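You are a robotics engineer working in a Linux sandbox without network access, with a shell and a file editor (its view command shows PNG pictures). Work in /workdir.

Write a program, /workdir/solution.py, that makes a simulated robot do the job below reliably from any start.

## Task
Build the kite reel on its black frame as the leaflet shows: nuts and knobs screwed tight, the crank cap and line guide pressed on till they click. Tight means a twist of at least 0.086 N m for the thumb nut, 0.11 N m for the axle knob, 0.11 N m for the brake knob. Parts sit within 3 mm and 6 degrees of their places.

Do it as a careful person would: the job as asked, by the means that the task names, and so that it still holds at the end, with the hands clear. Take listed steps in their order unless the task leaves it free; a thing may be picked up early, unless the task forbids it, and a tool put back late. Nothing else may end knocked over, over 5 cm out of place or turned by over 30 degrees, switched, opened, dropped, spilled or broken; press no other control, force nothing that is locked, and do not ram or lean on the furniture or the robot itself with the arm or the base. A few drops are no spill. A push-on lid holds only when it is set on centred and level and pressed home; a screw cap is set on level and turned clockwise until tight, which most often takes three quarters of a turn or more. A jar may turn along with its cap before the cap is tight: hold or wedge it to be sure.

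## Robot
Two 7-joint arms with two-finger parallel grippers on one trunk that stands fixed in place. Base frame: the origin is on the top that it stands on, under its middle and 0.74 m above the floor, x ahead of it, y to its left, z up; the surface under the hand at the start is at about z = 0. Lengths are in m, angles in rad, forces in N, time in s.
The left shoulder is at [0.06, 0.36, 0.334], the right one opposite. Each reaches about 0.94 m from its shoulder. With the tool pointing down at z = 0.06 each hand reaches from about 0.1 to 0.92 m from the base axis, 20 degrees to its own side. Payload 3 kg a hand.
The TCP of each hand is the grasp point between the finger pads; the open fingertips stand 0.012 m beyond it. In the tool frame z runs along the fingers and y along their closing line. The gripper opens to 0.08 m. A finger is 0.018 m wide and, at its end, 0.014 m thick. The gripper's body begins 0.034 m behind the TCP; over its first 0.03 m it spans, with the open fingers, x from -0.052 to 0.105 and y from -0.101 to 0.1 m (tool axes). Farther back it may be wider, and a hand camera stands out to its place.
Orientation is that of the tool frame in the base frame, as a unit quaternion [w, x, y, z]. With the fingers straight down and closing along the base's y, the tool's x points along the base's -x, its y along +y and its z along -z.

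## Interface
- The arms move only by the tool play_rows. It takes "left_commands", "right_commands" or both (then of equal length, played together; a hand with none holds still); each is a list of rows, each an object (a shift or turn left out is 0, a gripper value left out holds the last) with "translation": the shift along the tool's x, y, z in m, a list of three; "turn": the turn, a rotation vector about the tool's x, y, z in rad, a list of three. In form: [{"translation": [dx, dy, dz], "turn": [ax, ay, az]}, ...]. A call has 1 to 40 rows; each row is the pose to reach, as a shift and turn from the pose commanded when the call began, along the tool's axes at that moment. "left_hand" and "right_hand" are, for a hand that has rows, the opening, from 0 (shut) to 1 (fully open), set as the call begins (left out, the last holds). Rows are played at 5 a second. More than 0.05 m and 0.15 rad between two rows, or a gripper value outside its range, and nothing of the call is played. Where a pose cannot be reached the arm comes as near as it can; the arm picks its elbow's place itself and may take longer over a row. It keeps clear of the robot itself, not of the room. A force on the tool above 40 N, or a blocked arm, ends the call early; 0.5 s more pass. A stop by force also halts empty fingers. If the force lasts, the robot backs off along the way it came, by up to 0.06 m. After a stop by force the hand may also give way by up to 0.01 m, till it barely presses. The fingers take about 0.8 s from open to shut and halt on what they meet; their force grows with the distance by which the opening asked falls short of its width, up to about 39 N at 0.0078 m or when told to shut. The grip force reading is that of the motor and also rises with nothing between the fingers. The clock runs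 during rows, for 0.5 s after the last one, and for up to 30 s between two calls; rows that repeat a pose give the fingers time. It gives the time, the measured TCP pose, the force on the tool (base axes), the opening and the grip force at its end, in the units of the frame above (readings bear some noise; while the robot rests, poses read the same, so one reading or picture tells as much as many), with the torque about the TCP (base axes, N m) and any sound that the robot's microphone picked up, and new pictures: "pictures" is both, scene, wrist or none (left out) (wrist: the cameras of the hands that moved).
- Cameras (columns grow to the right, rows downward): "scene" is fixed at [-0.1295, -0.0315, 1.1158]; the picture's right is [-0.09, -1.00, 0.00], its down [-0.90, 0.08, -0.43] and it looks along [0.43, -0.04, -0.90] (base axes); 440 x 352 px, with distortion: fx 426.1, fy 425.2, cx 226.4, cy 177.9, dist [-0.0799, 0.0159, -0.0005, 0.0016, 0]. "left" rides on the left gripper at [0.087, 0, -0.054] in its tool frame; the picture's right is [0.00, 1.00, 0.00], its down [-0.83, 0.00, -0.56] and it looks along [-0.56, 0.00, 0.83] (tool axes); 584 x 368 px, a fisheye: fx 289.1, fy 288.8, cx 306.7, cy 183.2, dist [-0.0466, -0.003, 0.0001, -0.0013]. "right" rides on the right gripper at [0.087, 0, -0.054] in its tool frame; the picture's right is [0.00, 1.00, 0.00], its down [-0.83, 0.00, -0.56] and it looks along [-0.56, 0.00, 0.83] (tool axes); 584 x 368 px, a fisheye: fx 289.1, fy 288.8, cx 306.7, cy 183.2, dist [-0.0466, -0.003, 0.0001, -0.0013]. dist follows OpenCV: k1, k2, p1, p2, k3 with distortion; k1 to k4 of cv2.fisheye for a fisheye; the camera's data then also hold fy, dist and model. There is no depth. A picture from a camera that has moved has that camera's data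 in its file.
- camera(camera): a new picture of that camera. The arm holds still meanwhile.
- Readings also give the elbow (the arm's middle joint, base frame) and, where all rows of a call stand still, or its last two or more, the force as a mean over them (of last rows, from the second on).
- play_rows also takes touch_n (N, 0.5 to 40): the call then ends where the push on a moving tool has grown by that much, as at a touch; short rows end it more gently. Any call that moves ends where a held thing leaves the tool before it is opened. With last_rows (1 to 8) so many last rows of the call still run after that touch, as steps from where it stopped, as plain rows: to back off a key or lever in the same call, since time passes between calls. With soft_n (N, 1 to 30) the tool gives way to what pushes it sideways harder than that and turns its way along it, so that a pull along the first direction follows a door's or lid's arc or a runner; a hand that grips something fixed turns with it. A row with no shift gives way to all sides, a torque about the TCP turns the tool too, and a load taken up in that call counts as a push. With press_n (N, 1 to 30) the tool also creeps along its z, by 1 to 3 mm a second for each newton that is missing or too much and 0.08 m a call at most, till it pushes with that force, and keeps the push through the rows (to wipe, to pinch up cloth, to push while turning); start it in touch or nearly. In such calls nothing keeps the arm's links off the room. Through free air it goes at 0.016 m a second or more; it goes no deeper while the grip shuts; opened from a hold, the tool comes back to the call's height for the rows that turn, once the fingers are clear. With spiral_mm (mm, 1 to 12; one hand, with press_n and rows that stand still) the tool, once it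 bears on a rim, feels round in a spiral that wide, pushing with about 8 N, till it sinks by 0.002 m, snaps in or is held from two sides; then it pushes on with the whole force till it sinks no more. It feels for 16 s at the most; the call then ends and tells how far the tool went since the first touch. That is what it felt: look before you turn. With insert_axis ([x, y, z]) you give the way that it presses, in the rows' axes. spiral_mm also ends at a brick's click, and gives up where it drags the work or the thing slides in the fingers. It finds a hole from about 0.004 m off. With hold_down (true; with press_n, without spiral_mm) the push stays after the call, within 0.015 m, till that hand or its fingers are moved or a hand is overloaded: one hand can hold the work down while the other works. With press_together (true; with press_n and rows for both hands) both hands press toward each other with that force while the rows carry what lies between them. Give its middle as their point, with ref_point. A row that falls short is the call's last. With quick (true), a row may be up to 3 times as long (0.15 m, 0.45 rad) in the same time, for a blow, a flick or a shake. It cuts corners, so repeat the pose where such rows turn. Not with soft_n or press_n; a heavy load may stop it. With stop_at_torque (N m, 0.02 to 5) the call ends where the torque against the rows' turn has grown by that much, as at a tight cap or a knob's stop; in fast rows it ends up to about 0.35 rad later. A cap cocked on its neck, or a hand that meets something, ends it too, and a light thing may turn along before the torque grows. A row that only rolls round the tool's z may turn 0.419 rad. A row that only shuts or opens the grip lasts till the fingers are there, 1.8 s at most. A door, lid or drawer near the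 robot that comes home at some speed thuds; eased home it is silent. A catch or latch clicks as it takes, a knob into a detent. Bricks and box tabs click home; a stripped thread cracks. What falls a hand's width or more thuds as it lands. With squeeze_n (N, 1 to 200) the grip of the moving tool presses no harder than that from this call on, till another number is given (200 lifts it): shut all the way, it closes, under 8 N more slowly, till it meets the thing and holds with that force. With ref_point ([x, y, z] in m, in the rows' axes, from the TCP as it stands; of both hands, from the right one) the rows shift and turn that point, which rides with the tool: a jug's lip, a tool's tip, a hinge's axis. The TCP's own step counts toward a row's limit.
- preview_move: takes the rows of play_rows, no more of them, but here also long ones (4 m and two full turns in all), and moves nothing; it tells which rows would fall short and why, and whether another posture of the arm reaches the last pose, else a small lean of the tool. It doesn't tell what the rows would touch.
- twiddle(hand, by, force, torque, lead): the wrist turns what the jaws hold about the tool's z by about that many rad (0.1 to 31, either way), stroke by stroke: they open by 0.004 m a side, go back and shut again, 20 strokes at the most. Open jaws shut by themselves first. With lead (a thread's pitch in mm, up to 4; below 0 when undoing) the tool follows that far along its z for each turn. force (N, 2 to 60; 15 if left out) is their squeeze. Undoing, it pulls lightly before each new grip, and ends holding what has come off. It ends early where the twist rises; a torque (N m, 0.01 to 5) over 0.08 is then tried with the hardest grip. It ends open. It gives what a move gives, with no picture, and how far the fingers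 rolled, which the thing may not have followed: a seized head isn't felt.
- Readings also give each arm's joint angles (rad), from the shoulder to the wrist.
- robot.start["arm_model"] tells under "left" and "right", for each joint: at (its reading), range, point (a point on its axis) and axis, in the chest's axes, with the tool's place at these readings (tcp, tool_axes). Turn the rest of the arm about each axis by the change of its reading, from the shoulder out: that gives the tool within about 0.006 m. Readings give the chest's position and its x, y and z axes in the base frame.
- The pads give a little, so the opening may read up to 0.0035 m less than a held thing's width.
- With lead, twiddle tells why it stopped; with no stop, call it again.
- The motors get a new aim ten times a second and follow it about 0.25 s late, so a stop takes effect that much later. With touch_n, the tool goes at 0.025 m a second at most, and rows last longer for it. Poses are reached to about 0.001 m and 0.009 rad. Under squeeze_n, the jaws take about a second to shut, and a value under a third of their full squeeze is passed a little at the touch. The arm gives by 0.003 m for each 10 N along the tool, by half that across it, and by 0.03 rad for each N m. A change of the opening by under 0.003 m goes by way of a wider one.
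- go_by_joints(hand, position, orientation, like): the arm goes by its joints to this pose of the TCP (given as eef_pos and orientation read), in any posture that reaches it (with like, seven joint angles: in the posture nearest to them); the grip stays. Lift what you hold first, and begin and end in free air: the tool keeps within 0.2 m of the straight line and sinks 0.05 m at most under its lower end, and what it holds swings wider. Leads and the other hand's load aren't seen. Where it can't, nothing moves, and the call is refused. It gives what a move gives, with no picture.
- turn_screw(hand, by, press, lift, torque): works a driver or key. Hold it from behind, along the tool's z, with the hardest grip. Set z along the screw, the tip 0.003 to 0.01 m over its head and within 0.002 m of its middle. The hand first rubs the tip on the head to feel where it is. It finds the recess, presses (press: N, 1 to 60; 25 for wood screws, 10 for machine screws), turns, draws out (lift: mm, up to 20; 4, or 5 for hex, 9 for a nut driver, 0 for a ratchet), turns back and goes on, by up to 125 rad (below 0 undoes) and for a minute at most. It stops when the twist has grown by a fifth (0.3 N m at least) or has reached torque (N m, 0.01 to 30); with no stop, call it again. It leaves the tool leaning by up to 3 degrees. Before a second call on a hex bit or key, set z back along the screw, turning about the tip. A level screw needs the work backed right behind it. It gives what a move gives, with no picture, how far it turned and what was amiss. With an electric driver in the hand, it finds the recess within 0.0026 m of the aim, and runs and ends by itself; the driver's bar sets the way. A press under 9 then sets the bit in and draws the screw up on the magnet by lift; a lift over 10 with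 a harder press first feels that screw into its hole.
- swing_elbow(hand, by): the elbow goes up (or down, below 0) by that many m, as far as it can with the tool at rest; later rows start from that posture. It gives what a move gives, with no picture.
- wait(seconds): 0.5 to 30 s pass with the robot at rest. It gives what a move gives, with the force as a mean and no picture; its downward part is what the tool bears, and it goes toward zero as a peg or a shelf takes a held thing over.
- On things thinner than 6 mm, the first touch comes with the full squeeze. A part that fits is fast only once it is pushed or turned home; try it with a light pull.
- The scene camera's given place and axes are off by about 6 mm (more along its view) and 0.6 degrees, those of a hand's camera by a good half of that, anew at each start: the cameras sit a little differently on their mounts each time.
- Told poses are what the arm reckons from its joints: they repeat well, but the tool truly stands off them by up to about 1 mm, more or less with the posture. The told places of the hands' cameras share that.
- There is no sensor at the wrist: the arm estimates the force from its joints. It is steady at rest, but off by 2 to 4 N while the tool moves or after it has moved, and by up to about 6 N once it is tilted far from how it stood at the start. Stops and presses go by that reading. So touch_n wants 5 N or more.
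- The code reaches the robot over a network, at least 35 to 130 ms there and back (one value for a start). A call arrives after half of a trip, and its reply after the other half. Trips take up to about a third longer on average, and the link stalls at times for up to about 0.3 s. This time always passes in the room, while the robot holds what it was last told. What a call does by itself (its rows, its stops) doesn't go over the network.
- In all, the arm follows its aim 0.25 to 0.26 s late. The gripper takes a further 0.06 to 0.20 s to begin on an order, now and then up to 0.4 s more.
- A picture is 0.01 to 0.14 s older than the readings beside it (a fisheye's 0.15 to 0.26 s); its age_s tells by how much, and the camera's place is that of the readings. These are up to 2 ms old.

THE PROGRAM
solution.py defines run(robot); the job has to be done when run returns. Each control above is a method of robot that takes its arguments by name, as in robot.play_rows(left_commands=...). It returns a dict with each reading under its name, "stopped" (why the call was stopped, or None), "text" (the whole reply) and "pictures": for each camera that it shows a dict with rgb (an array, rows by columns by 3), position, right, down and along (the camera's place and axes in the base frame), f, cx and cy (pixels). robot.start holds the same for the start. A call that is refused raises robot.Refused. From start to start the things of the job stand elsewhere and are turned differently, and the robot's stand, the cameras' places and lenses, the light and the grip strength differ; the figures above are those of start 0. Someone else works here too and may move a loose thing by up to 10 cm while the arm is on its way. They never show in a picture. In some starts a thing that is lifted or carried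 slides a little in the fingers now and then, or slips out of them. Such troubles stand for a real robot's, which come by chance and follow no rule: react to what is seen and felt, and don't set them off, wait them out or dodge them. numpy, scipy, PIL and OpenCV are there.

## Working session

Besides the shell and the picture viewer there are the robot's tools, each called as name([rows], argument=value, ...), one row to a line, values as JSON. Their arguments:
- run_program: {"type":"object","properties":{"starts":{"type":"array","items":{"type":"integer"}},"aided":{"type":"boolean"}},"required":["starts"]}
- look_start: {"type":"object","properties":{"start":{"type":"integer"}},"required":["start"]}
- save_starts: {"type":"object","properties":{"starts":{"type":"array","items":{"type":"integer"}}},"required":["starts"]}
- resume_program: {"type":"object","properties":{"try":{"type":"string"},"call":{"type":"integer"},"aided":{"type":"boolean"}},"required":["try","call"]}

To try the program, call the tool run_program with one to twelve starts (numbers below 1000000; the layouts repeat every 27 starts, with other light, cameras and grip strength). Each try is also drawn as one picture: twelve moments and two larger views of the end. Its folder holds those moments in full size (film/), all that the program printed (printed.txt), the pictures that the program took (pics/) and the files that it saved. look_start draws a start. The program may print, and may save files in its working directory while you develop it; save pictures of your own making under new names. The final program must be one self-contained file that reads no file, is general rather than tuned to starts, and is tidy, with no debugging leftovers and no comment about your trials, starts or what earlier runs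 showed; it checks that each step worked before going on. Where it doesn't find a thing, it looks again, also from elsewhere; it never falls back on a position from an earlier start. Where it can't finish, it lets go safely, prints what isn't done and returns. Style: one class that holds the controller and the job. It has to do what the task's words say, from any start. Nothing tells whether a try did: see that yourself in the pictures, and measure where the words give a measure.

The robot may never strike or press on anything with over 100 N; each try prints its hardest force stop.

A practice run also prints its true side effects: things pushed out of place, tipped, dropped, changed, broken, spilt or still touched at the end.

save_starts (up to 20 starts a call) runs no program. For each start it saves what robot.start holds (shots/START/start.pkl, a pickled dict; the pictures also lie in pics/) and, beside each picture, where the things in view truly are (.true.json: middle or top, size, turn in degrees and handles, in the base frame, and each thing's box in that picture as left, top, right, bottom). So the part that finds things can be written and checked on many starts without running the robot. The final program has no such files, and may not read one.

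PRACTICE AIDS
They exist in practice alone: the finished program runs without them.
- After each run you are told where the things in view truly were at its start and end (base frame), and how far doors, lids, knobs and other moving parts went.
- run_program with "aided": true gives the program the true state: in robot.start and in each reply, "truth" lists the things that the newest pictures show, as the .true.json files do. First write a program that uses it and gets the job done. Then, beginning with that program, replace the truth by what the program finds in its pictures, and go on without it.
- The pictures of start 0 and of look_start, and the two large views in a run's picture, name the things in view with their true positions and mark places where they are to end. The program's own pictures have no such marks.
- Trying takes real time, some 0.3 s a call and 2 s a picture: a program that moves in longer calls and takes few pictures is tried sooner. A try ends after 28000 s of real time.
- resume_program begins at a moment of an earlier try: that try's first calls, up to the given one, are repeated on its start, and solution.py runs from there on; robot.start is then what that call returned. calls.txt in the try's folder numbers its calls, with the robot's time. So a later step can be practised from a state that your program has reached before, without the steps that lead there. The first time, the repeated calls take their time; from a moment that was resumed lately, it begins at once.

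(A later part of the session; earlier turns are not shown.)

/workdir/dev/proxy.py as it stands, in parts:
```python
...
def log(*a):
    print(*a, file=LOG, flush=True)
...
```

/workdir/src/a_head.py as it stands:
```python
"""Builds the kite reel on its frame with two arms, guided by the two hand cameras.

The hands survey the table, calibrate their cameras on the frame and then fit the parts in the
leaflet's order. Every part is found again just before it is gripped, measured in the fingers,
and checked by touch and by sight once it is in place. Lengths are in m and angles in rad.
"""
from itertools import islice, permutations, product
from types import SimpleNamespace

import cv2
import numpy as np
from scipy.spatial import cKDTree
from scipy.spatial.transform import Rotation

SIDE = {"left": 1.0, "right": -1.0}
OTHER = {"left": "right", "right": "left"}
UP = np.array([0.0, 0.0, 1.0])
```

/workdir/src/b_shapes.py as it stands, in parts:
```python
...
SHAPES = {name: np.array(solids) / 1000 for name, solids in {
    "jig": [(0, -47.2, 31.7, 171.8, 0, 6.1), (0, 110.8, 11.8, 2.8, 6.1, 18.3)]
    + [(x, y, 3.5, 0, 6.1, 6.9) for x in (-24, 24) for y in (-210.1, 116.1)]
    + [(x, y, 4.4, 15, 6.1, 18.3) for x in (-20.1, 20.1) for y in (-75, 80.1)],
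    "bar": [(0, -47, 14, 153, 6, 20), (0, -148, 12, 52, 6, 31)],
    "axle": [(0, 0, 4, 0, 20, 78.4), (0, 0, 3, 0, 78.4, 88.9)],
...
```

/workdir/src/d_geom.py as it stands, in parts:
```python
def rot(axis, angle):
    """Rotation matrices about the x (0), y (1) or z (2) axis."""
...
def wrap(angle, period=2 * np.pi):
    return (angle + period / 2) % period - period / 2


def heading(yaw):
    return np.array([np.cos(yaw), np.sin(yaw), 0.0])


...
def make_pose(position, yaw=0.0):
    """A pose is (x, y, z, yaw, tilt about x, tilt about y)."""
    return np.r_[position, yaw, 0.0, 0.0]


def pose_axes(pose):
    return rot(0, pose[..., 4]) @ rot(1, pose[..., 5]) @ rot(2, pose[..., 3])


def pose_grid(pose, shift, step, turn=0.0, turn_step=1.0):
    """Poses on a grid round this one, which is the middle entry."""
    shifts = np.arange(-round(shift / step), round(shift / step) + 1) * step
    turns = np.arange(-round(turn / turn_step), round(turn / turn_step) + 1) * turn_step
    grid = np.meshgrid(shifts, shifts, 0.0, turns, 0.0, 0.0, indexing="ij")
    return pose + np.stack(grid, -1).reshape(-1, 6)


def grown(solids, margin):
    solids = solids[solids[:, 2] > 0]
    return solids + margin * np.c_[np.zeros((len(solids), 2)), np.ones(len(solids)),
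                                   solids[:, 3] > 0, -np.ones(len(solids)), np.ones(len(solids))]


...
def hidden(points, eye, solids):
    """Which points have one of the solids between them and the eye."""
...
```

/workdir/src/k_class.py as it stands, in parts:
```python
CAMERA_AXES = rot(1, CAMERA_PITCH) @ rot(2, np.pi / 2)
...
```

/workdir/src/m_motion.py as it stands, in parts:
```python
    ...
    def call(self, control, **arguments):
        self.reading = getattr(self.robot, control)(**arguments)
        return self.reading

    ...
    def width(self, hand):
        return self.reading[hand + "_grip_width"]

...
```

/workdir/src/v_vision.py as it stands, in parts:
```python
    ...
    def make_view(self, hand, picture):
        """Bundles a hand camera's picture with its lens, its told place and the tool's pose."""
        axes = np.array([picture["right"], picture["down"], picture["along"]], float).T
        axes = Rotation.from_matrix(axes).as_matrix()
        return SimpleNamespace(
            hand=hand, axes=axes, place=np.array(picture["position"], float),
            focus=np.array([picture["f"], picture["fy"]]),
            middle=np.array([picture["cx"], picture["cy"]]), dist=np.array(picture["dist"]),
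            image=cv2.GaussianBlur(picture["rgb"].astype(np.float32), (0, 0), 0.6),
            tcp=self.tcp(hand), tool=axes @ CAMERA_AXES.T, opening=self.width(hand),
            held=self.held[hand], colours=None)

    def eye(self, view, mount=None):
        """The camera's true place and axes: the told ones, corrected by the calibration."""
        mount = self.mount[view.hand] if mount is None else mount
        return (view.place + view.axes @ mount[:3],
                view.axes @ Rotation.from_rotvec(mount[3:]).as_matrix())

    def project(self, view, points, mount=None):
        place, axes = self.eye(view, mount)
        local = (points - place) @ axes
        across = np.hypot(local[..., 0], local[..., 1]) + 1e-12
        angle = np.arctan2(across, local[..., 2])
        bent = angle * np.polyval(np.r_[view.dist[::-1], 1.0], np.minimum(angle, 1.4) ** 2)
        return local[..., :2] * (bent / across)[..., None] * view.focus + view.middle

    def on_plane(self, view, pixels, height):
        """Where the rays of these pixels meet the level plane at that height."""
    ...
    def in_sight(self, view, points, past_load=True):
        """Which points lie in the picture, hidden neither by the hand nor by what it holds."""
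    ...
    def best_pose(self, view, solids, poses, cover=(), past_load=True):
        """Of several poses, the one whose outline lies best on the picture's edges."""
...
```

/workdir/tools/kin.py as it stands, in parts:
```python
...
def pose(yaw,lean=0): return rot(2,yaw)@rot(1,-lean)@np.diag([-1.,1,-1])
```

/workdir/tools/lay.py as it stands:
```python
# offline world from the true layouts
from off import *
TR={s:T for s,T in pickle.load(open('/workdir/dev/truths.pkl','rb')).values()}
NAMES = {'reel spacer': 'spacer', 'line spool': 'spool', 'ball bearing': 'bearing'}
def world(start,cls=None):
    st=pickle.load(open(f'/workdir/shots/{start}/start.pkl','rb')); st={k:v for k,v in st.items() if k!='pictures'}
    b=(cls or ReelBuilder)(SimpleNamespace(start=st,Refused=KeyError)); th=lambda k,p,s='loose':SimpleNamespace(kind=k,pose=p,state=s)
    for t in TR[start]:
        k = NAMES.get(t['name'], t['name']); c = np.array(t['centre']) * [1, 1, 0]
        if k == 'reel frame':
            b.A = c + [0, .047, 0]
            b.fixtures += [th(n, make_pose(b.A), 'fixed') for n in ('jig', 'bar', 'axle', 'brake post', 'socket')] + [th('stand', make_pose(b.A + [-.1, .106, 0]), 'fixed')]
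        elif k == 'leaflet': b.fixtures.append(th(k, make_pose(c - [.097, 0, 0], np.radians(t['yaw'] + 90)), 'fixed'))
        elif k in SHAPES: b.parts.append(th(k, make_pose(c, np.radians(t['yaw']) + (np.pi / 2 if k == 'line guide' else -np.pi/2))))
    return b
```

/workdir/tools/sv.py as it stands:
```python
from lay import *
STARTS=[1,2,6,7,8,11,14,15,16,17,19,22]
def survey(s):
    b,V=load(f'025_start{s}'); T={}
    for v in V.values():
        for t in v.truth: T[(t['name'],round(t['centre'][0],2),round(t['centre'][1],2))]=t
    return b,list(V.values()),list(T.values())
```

View /workdir/view/m.png

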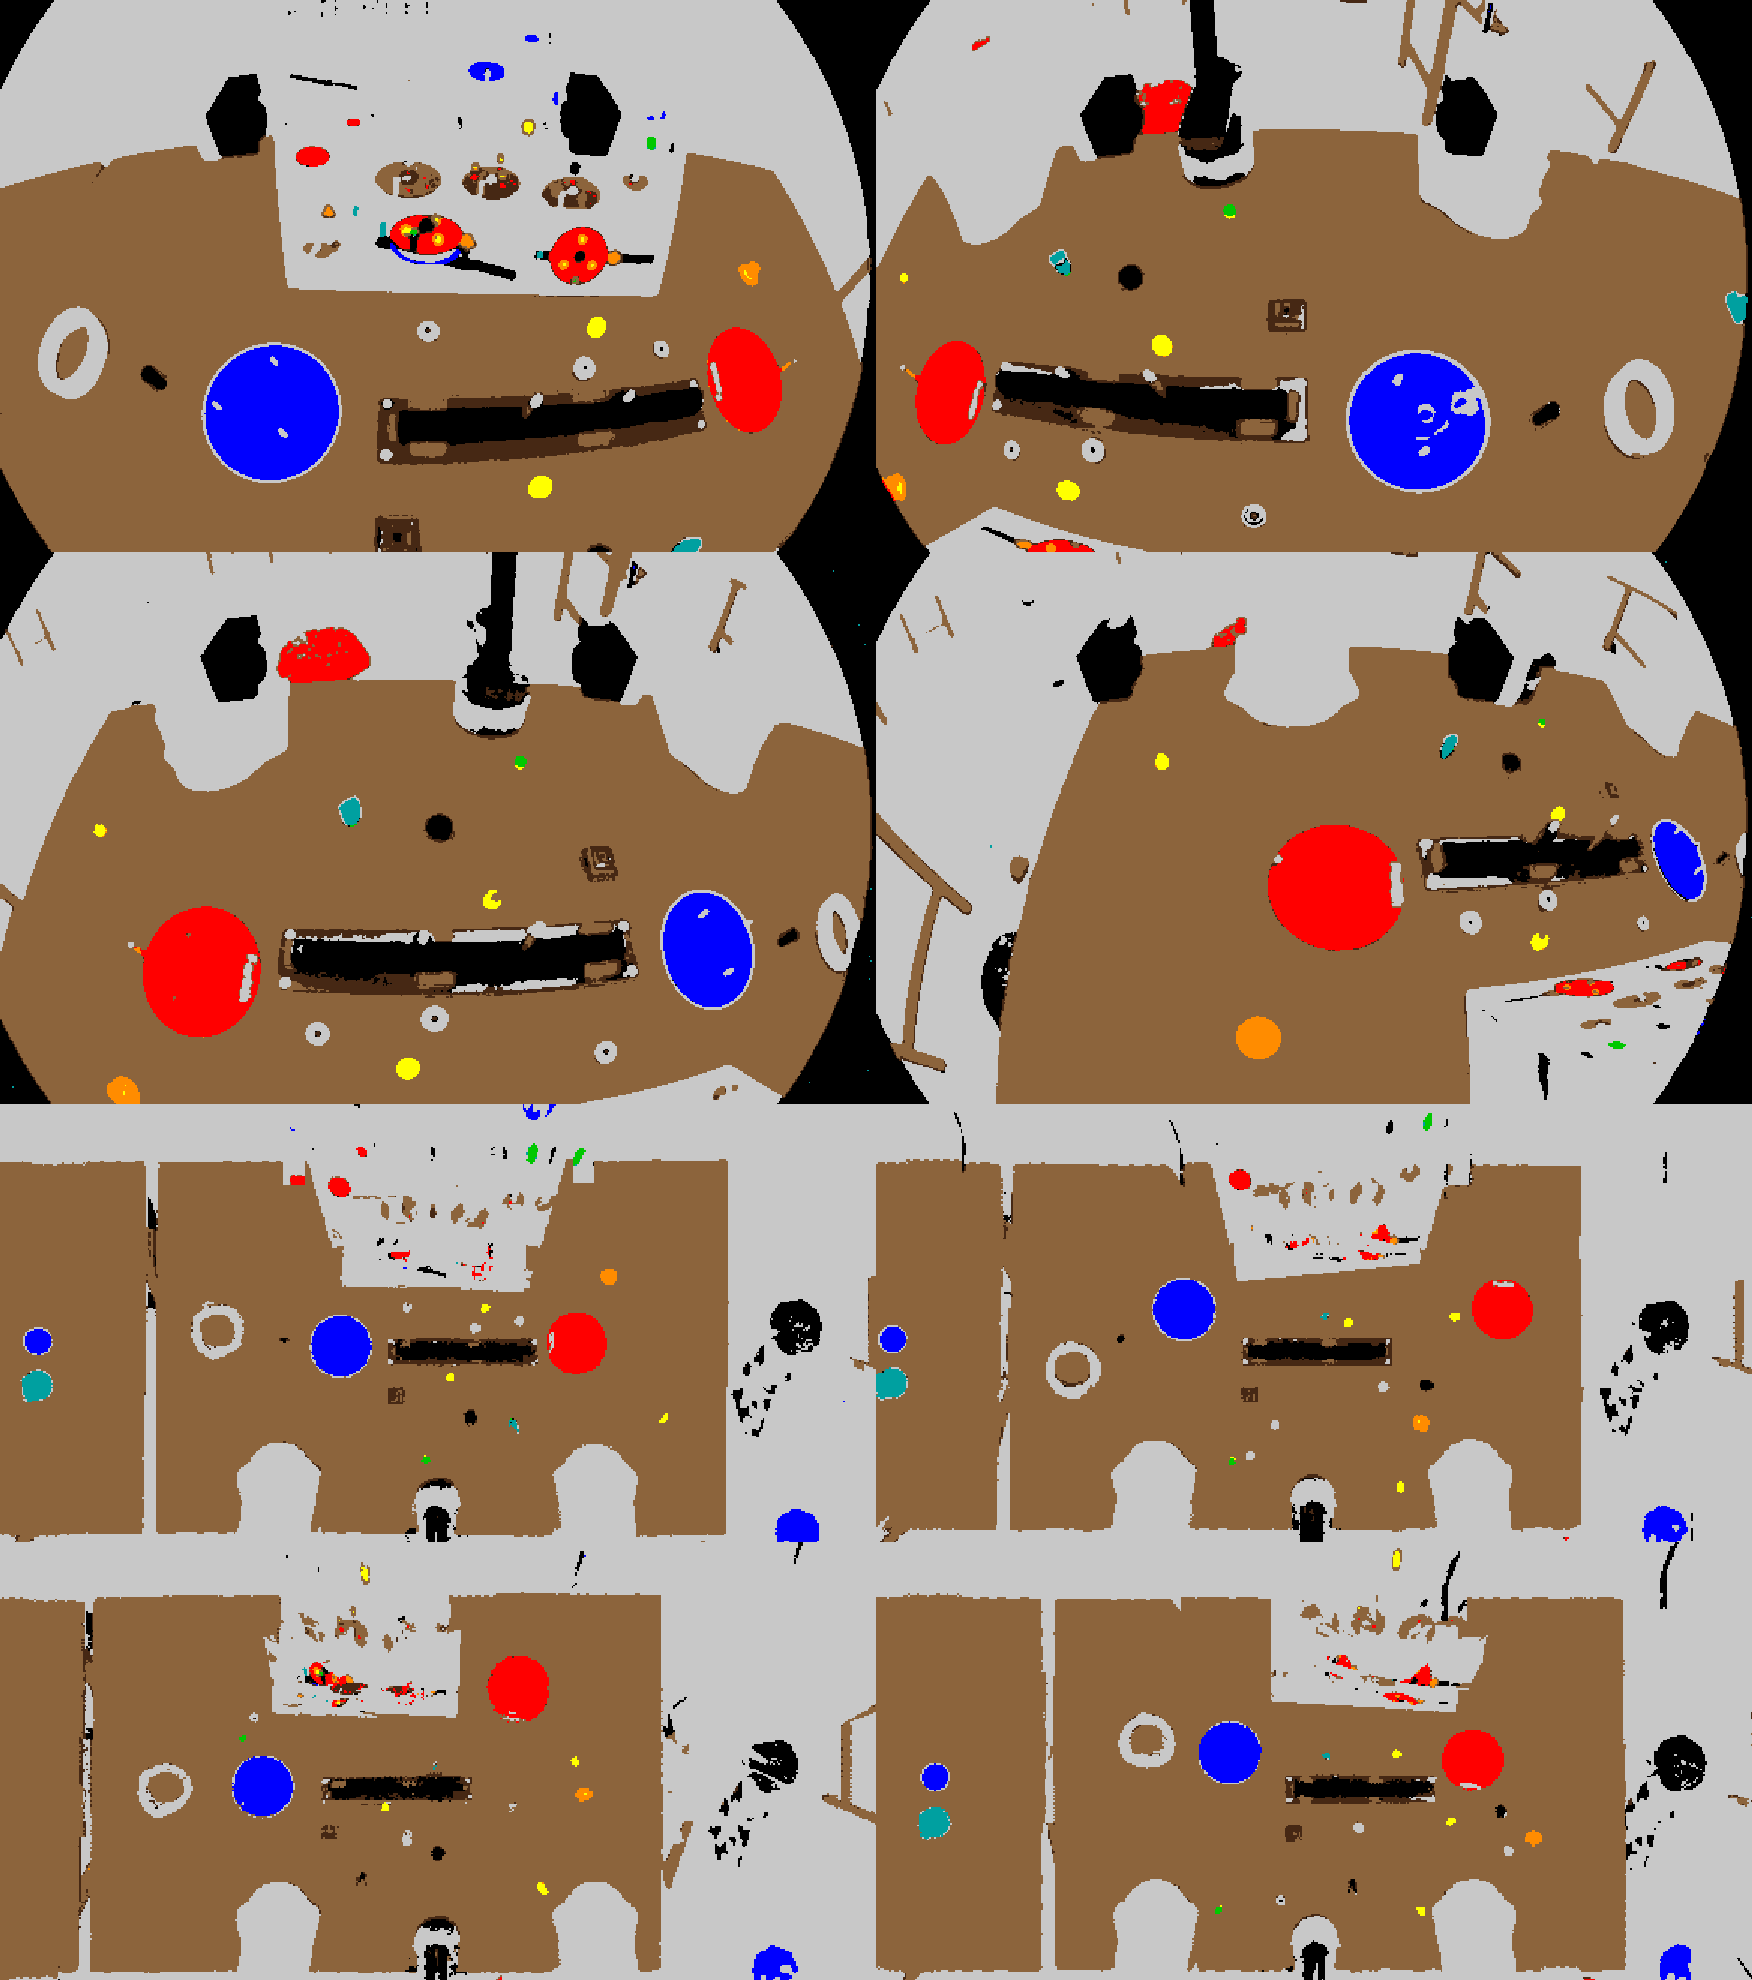

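```bash
cd /workdir; python3 - <<'E'
import re
p='src/v_vision.py'; t=open(p).read()
t=t.replace('''        axes = Rotation.from_matrix(axes).as_matrix()
        return SimpleNamespace(''','''        axes = Rotation.from_matrix(axes).as_matrix()
        image = cv2.GaussianBlur(picture["rgb"].astype(np.float32), (0, 0), 0.6)
        colours, lightness = name_colours(image)
        return SimpleNamespace(''')
t=t.replace('''            image=cv2.GaussianBlur(picture["rgb"].astype(np.float32), (0, 0), 0.6),
            tcp=self.tcp(hand), tool=axes @ CAMERA_AXES.T, opening=self.width(hand),
            held=self.held[hand], colours=None)
''','''            image=image, colours=colours, lightness=lightness, tcp=self.tcp(hand),
            tool=axes @ CAMERA_AXES.T, opening=self.width(hand), held=self.held[hand])

    def look(self, hand):
        self.call("wait", seconds=0.5)
        return self.make_view(hand, self.robot.camera(camera=hand)["pictures"][hand])
''')
open(p,'w').write(t)
p='src/d_geom.py'; t=open(p).read()
t+='''

def name_colours(image):
    """Each pixel's colour, as an index into PALETTE, and its lightness beside the table's wood."""
    logs = np.log(image + 6)
    tones = np.dstack([logs[..., 0] - logs[..., 1], logs[..., 2] - logs[..., 1], logs[..., 1]])
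    woody = (np.abs(tones - WOOD_TONE) < [0.2, 0.25, 1.0]).all(-1)
    tones -= np.median(tones[woody], axis=0) if woody.sum() > 500 else WOOD_TONE
    colours = (tones[..., :2] @ PALETTE.T - (PALETTE ** 2).sum(1) / 2).argmax(-1)
    colours[(colours == WOOD) & (tones[..., 1] > 0.08) & (tones[..., 2] < -0.4)] = BROWN
    return colours, tones[..., 2]
'''
open(p,'w').write(t)
p='src/a_head.py'; t=open(p).read()
t=t.replace('from scipy.spatial import cKDTree','from scipy import ndimage\nfrom scipy.spatial import cKDTree')
open(p,'w').write(t)
E
cat > src/c_job.py <<'E'
TRAVEL_HEIGHT, SURVEY_HEIGHT = 0.17, 0.33
STATIONS = ((0.3, 0.65), (0.42, 0.45), (0.38, 0.2), (0.28, 0.05), (0.3, -0.2))
SURVEY = ((0.36, 0.58, 0), (0.33, 0.08, 0), (0.36, 0.1, np.pi), (0.46, 0.36, np.pi), (0.33, 0.64, np.pi))

# Colours are (log red/green, log blue/green), counted from the table's wood.
WOOD_TONE = np.array([0.3, -0.47, 4.8], np.float32)
WOOD, GREY, RED, YELLOW, ORANGE, TEAL, BLUE, GREEN, BROWN = range(9)
PALETTE = np.array([(0, 0), (-0.22, 0.38), (0.8, 0.31), (-0.04, -0.8), (0.44, -0.43), (-0.9, 0.3),
                    (-0.75, 0.9), (-0.7, -0.38)], np.float32)
COLOURS = {"spacer": GREY, "studded flange": BLUE, "bearing": GREY, "spool": GREY, "crank flange": RED,
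           "thumb nut": YELLOW, "axle knob": GREY, "crank grip": GREY, "crank cap": GREEN,
           "brake knob": ORANGE, "line guide": TEAL}
LIGHTNESS = {"spacer": (-0.15, 9), "spool": (-0.3, 9), "bearing": (-0.8, -0.15),
             "axle knob": (-9, -0.7), "crank grip": (-9, -0.7)}
CELL = 0.004
TABLE_GRID = np.stack(np.meshgrid(np.arange(-0.1, 0.9, CELL), np.arange(-1, 1, CELL), 0.0,
                                  indexing="ij"), -1)[:, :, 0]
FRAME_KINDS = ("jig", "bar", "axle", "brake post", "socket")
E
cat > src/w_find.py <<'E'

    # ---------------------------------------------------------------- finding things

    def map_table(self, views):
        """Finds the table's top and the fixtures on it from the colours seen at each spot."""
        votes = np.full(TABLE_GRID.shape[:2] + (4,), 1e-9)
        for view in views:
            seen = self.in_sight(view, TABLE_GRID)
            at = tuple(self.project(view, TABLE_GRID[seen]).round().astype(int).T[::-1])
            colours, dark = view.colours[at], view.lightness[at] < -0.4
            votes[seen] += (np.c_[colours == WOOD, colours == BROWN,
                                  dark & np.isin(colours, (GREY, BROWN)), np.ones(len(dark))]
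                            / np.linalg.norm(TABLE_GRID[seen] - view.place, axis=1)[:, None] ** 4)
        wood, brown, dark = np.moveaxis(votes[..., :3] / votes[..., 3:], -1, 0)
        patches = ndimage.label(ndimage.binary_opening(wood > 0.75, np.ones((5, 5))))[0]
        ours = patches == np.bincount(patches[patches > 0]).argmax()
        top = np.zeros(ours.shape, np.uint8)
        cv2.fillConvexPoly(top, cv2.convexHull(np.argwhere(ours)[:, ::-1].astype(np.int32)), 1)
        self.edge_distance = ndimage.distance_transform_edt(np.pad(top, 1))[1:-1, 1:-1] * CELL
        half_turn = np.radians(np.arange(-90, 90, 1.5))
        jig, worth = self.locate(dark * top, 0.0317, 0.1718, half_turn)
        if worth < 0.4:
            raise RuntimeError("the frame is not in sight")
        ends = [make_pose(jig[:3] + 0.0472 * heading(yaw + np.pi / 2), yaw)
                for yaw in (jig[3], wrap(jig[3] + np.pi))]
        near = sorted(views, key=lambda view: np.linalg.norm(view.place - jig[:3]))[:3]
        upper = np.vstack([SHAPES[kind] for kind in FRAME_KINDS[1:]])
        frame = max(ends, key=lambda pose: sum(
            self.best_pose(view, upper, pose_grid(pose, 0.01, 0.001))[1] for view in near))
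        self.fixtures = [thing(kind, frame, "fixed") for kind in FRAME_KINDS]
        brown[np.abs((TABLE_GRID - jig[:3]) @ heading(jig[3])) < 0.045] = 0
        stand, worth = self.locate(brown * top, 0.019, 0.019, half_turn[30:90:5])
        if worth > 0.15:
            self.fixtures.append(thing("stand", stand, "fixed"))
        foot, worth = self.locate((1 - wood) * (self.edge_distance > 0.04), 0.02, 0.212,
                                  half_turn[40:80], open_back=True)
        if worth > 0.5:
            foot[:3] -= 0.02 * heading(foot[3])
            self.fixtures.append(thing("leaflet", foot, "fixed"))

    @staticmethod
    def locate(shares, a, b, yaws, open_back=False):
        """The pose of a rectangle with half sides a and b that is fullest, with least round it."""
        span = np.arange(-int((b + 0.03) / CELL), int((b + 0.03) / CELL) + 1) * CELL
        spots = np.stack(np.meshgrid(span, span, 0.0, indexing="ij"), -1)[:, :, 0]
        best = None, -1.0
        for yaw in yaws:
            x, y, _ = np.moveaxis(spots @ rot(2, yaw), -1, 0)
            outside = np.maximum(np.abs(x) - a, np.abs(y) - b)
            inner = np.clip(0.5 - outside / CELL, 0, 1)
            ring = (1 - inner) * (outside < 0.016) * ((x < a) | (not open_back))
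            scores = cv2.filter2D(shares, -1, inner / inner.sum() - ring / ring.sum(),
                                  borderType=cv2.BORDER_CONSTANT)
            if scores.max() > best[1]:
                best = make_pose(TABLE_GRID.reshape(-1, 3)[scores.argmax()], yaw), scores.max()
        return best

    def table_margin(self, position):
        """How far inside the table's edge this spot lies."""
        cell = ((position[..., :2] - TABLE_GRID[0, 0, :2]) / CELL).round().astype(int)
        cell = np.clip(cell, 0, np.array(TABLE_GRID.shape[:2]) - 1)
        return self.edge_distance[cell[..., 0], cell[..., 1]]

    def covers(self, view, points, item, margin=0.0):
        """Which points this thing hides from the camera."""
        axes = pose_axes(item.pose)
        return hidden((points - item.pose[:3]) @ axes, (self.eye(view)[0] - item.pose[:3]) @ axes,
                      grown(SHAPES[item.kind], margin))

    def open_table(self, view):
        """Each pixel's spot on the table, and whether the hand and the reel leave it in sight."""
        rows, columns = view.colours.shape
        ground = self.on_plane(view, np.dstack(np.meshgrid(np.arange(columns), np.arange(rows))), 0.0)
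        coarse = ground[1::3, 1::3]
        clear = self.in_sight(view, coarse) & (self.table_margin(coarse) > 0)
        for item in self.fixtures + [part for part in self.parts if part.state == "fitted"]:
            if item.kind != "leaflet":
                clear[clear] = ~self.covers(view, coarse[clear], item, 0.002)
        return ground, cv2.resize(clear.astype(np.uint8), (columns, rows), None, 0, 0, 0) > 0

    def sightings(self, view, ground, clear):
        """The patches on the wood that have the colour, size and shape of an upright part."""
        found = []
        for colour in set(COLOURS.values()):
            mask = (view.colours == colour) & clear
            blobs = ndimage.label(ndimage.binary_opening(ndimage.binary_fill_holes(mask), np.ones((3, 3))))[0]
            for label, box in enumerate(ndimage.find_objects(blobs), 1):
                box = tuple(slice(max(0, s.start - pad), s.stop + pad) for s in box
                            for pad in [6 + (s.stop - s.start) // 3])
                blob = blobs[box] == label
                ring = ndimage.binary_dilation(blob, iterations=5) & clear[box]
                ring &= ~ndimage.binary_dilation(blob, iterations=2) & (view.colours[box] == WOOD)
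                if blob.sum() < 14 or mask[box][blob].mean() < 0.3 or ring.sum() < 4 * blob.sum() ** 0.5:
                    continue
                lightness = np.median(view.lightness[box][blob]) - np.median(view.lightness[box][ring])
                guesses = [self.compare(view, kind, ground[box], blob, clear[box]) for kind in COLOURS
                           if COLOURS[kind] == colour
                           and np.searchsorted(LIGHTNESS.get(kind, (-9, 9)), lightness) == 1]
                if guesses:
                    found.append(max(guesses, key=lambda guess: guess.worth))
                    found[-1].lightness = lightness
        return [part for part in found if part.worth > 0.3]

    def compare(self, view, kind, ground, blob, clear):
        """Stands a part of this kind where the patch is, and rates how well their outlines agree."""
        thin = (slice(None, None, 1 + len(blob) // 70),) * 2
        ground, blob, clear = ground[thin], blob[thin], clear[thin]
        place, middle = self.eye(view)[0], ground[blob].mean(0)
        best = thing(kind, None, "loose", worth=-1.0)
        for yaw in np.arange(4 if kind == "line guide" else 1) * np.pi / 4:
            share = SHAPES[kind][0, 5] / 2 / place[2]
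            part = thing(kind, make_pose((middle + share * (place - middle)) * [1, 1, 0], yaw), "loose")
            for step in range(4):
                shape = self.covers(view, ground, part)
                if step < 3 and (shape & clear).any():
                    part.pose[:3] += (1 - share) * (middle - ground[shape & clear].mean(0))
            part.worth = ((shape & blob).sum() / ((shape | blob) & clear).sum()
                          * min(1.0, 1.5 * (shape & clear).sum() / max(1, shape.sum())))
            best = max(best, part, key=lambda guess: guess.worth)
        return best
E
cat >> src/d_geom.py <<'E'


def thing(kind, pose, state, **more):
    return SimpleNamespace(kind=kind, pose=pose, state=state, **more)
E
cd tools; cat > _a.py <<'E'
from sv import *
import time,collections
R=collections.defaultdict(list); FP=[]
for s in STARTS:
    b,V,T=survey(s); t0=time.time(); b.map_table(V); t1=time.time()
    A=[np.array(t['centre'])*[1,1,0]+[0,.047,0] for t in T if t['name']=='reel frame'][0]
    Lf=[t for t in T if t['name']=='leaflet'][0]; ly=np.radians(Lf['yaw']+90); Lp=np.array(Lf['centre'])*[1,1,0]-.097*heading(ly)
    F={f.kind:f.pose for f in b.fixtures}
    print(s,'frame',(F['jig'][:2]-A[:2])*1000,np.degrees(F['jig'][3]),'stand',(F['stand'][:2]-A[:2])*1000,np.degrees(F['stand'][3]),'leaflet',(F['leaflet'][:2]-Lp[:2])*1000,round(np.degrees(F['leaflet'][3]-ly),1),'table y',TABLE_GRID[b.edge_distance>0][:,1].min().round(2),TABLE_GRID[b.edge_distance>0][:,1].max().round(2),round(t1-t0,1),end=' ')
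    P=[(NAMES.get(t['name'],t['name']),np.array(t['centre'])*[1,1,0]) for t in T if NAMES.get(t['name'],t['name']) in COLOURS]; best={}
    for i,v in enumerate(V):
        for p in b.sightings(v,*b.open_table(v)):
            j=min(range(len(P)),key=lambda j:np.linalg.norm(P[j][1]-p.pose[:3])); k,c=P[j]; d=np.linalg.norm(c-p.pose[:3]); r=np.linalg.norm(p.pose[:3]-v.place)
            if d<.03 and k==p.kind: R[k].append((p.worth,d*1000,p.lightness,r)); best[j]=max(best.get(j,0),p.worth)
            else: FP.append((s,i,p.kind,k if d<.03 else '-',p.pose[:2].round(2),round(p.worth,2),round(float(p.lightness),2),round(r,2)))
    print(round(time.time()-t1,1),len(P),[(P[j][0],round(best.get(j,0),2)) for j in range(len(P)) if best.get(j,0)<.7])
for n,l in R.items():
    l=np.array(l); l=l[l[:,3]<.55]; print(n,len(l),*np.percentile(l,[2,15,50,85,98],axis=0).T[:3])
print(len(FP))
for f in FP:
    if f[5]>.5: print(*f)
E
python3 _a.py
```

```text
Traceback (most recent call last):
  File "/workdir/tools/_a.py", line 1, in <module>
    from sv import *
  File "/workdir/tools/sv.py", line 1, in <module>
    from lay import *
  File "/workdir/tools/lay.py", line 2, in <module>
    from off import *
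  File "/workdir/tools/off.py", line 7, in <module>
    exec(compile(build.text(),'sol','exec'))
    ~~~~^^^^^^^^^^^^^^^^^^^^^^^^^^^^^^^^^^^^
  File "sol", line 294, in <module>
NameError: name 'CAMERA_PITCH' is not defined
```

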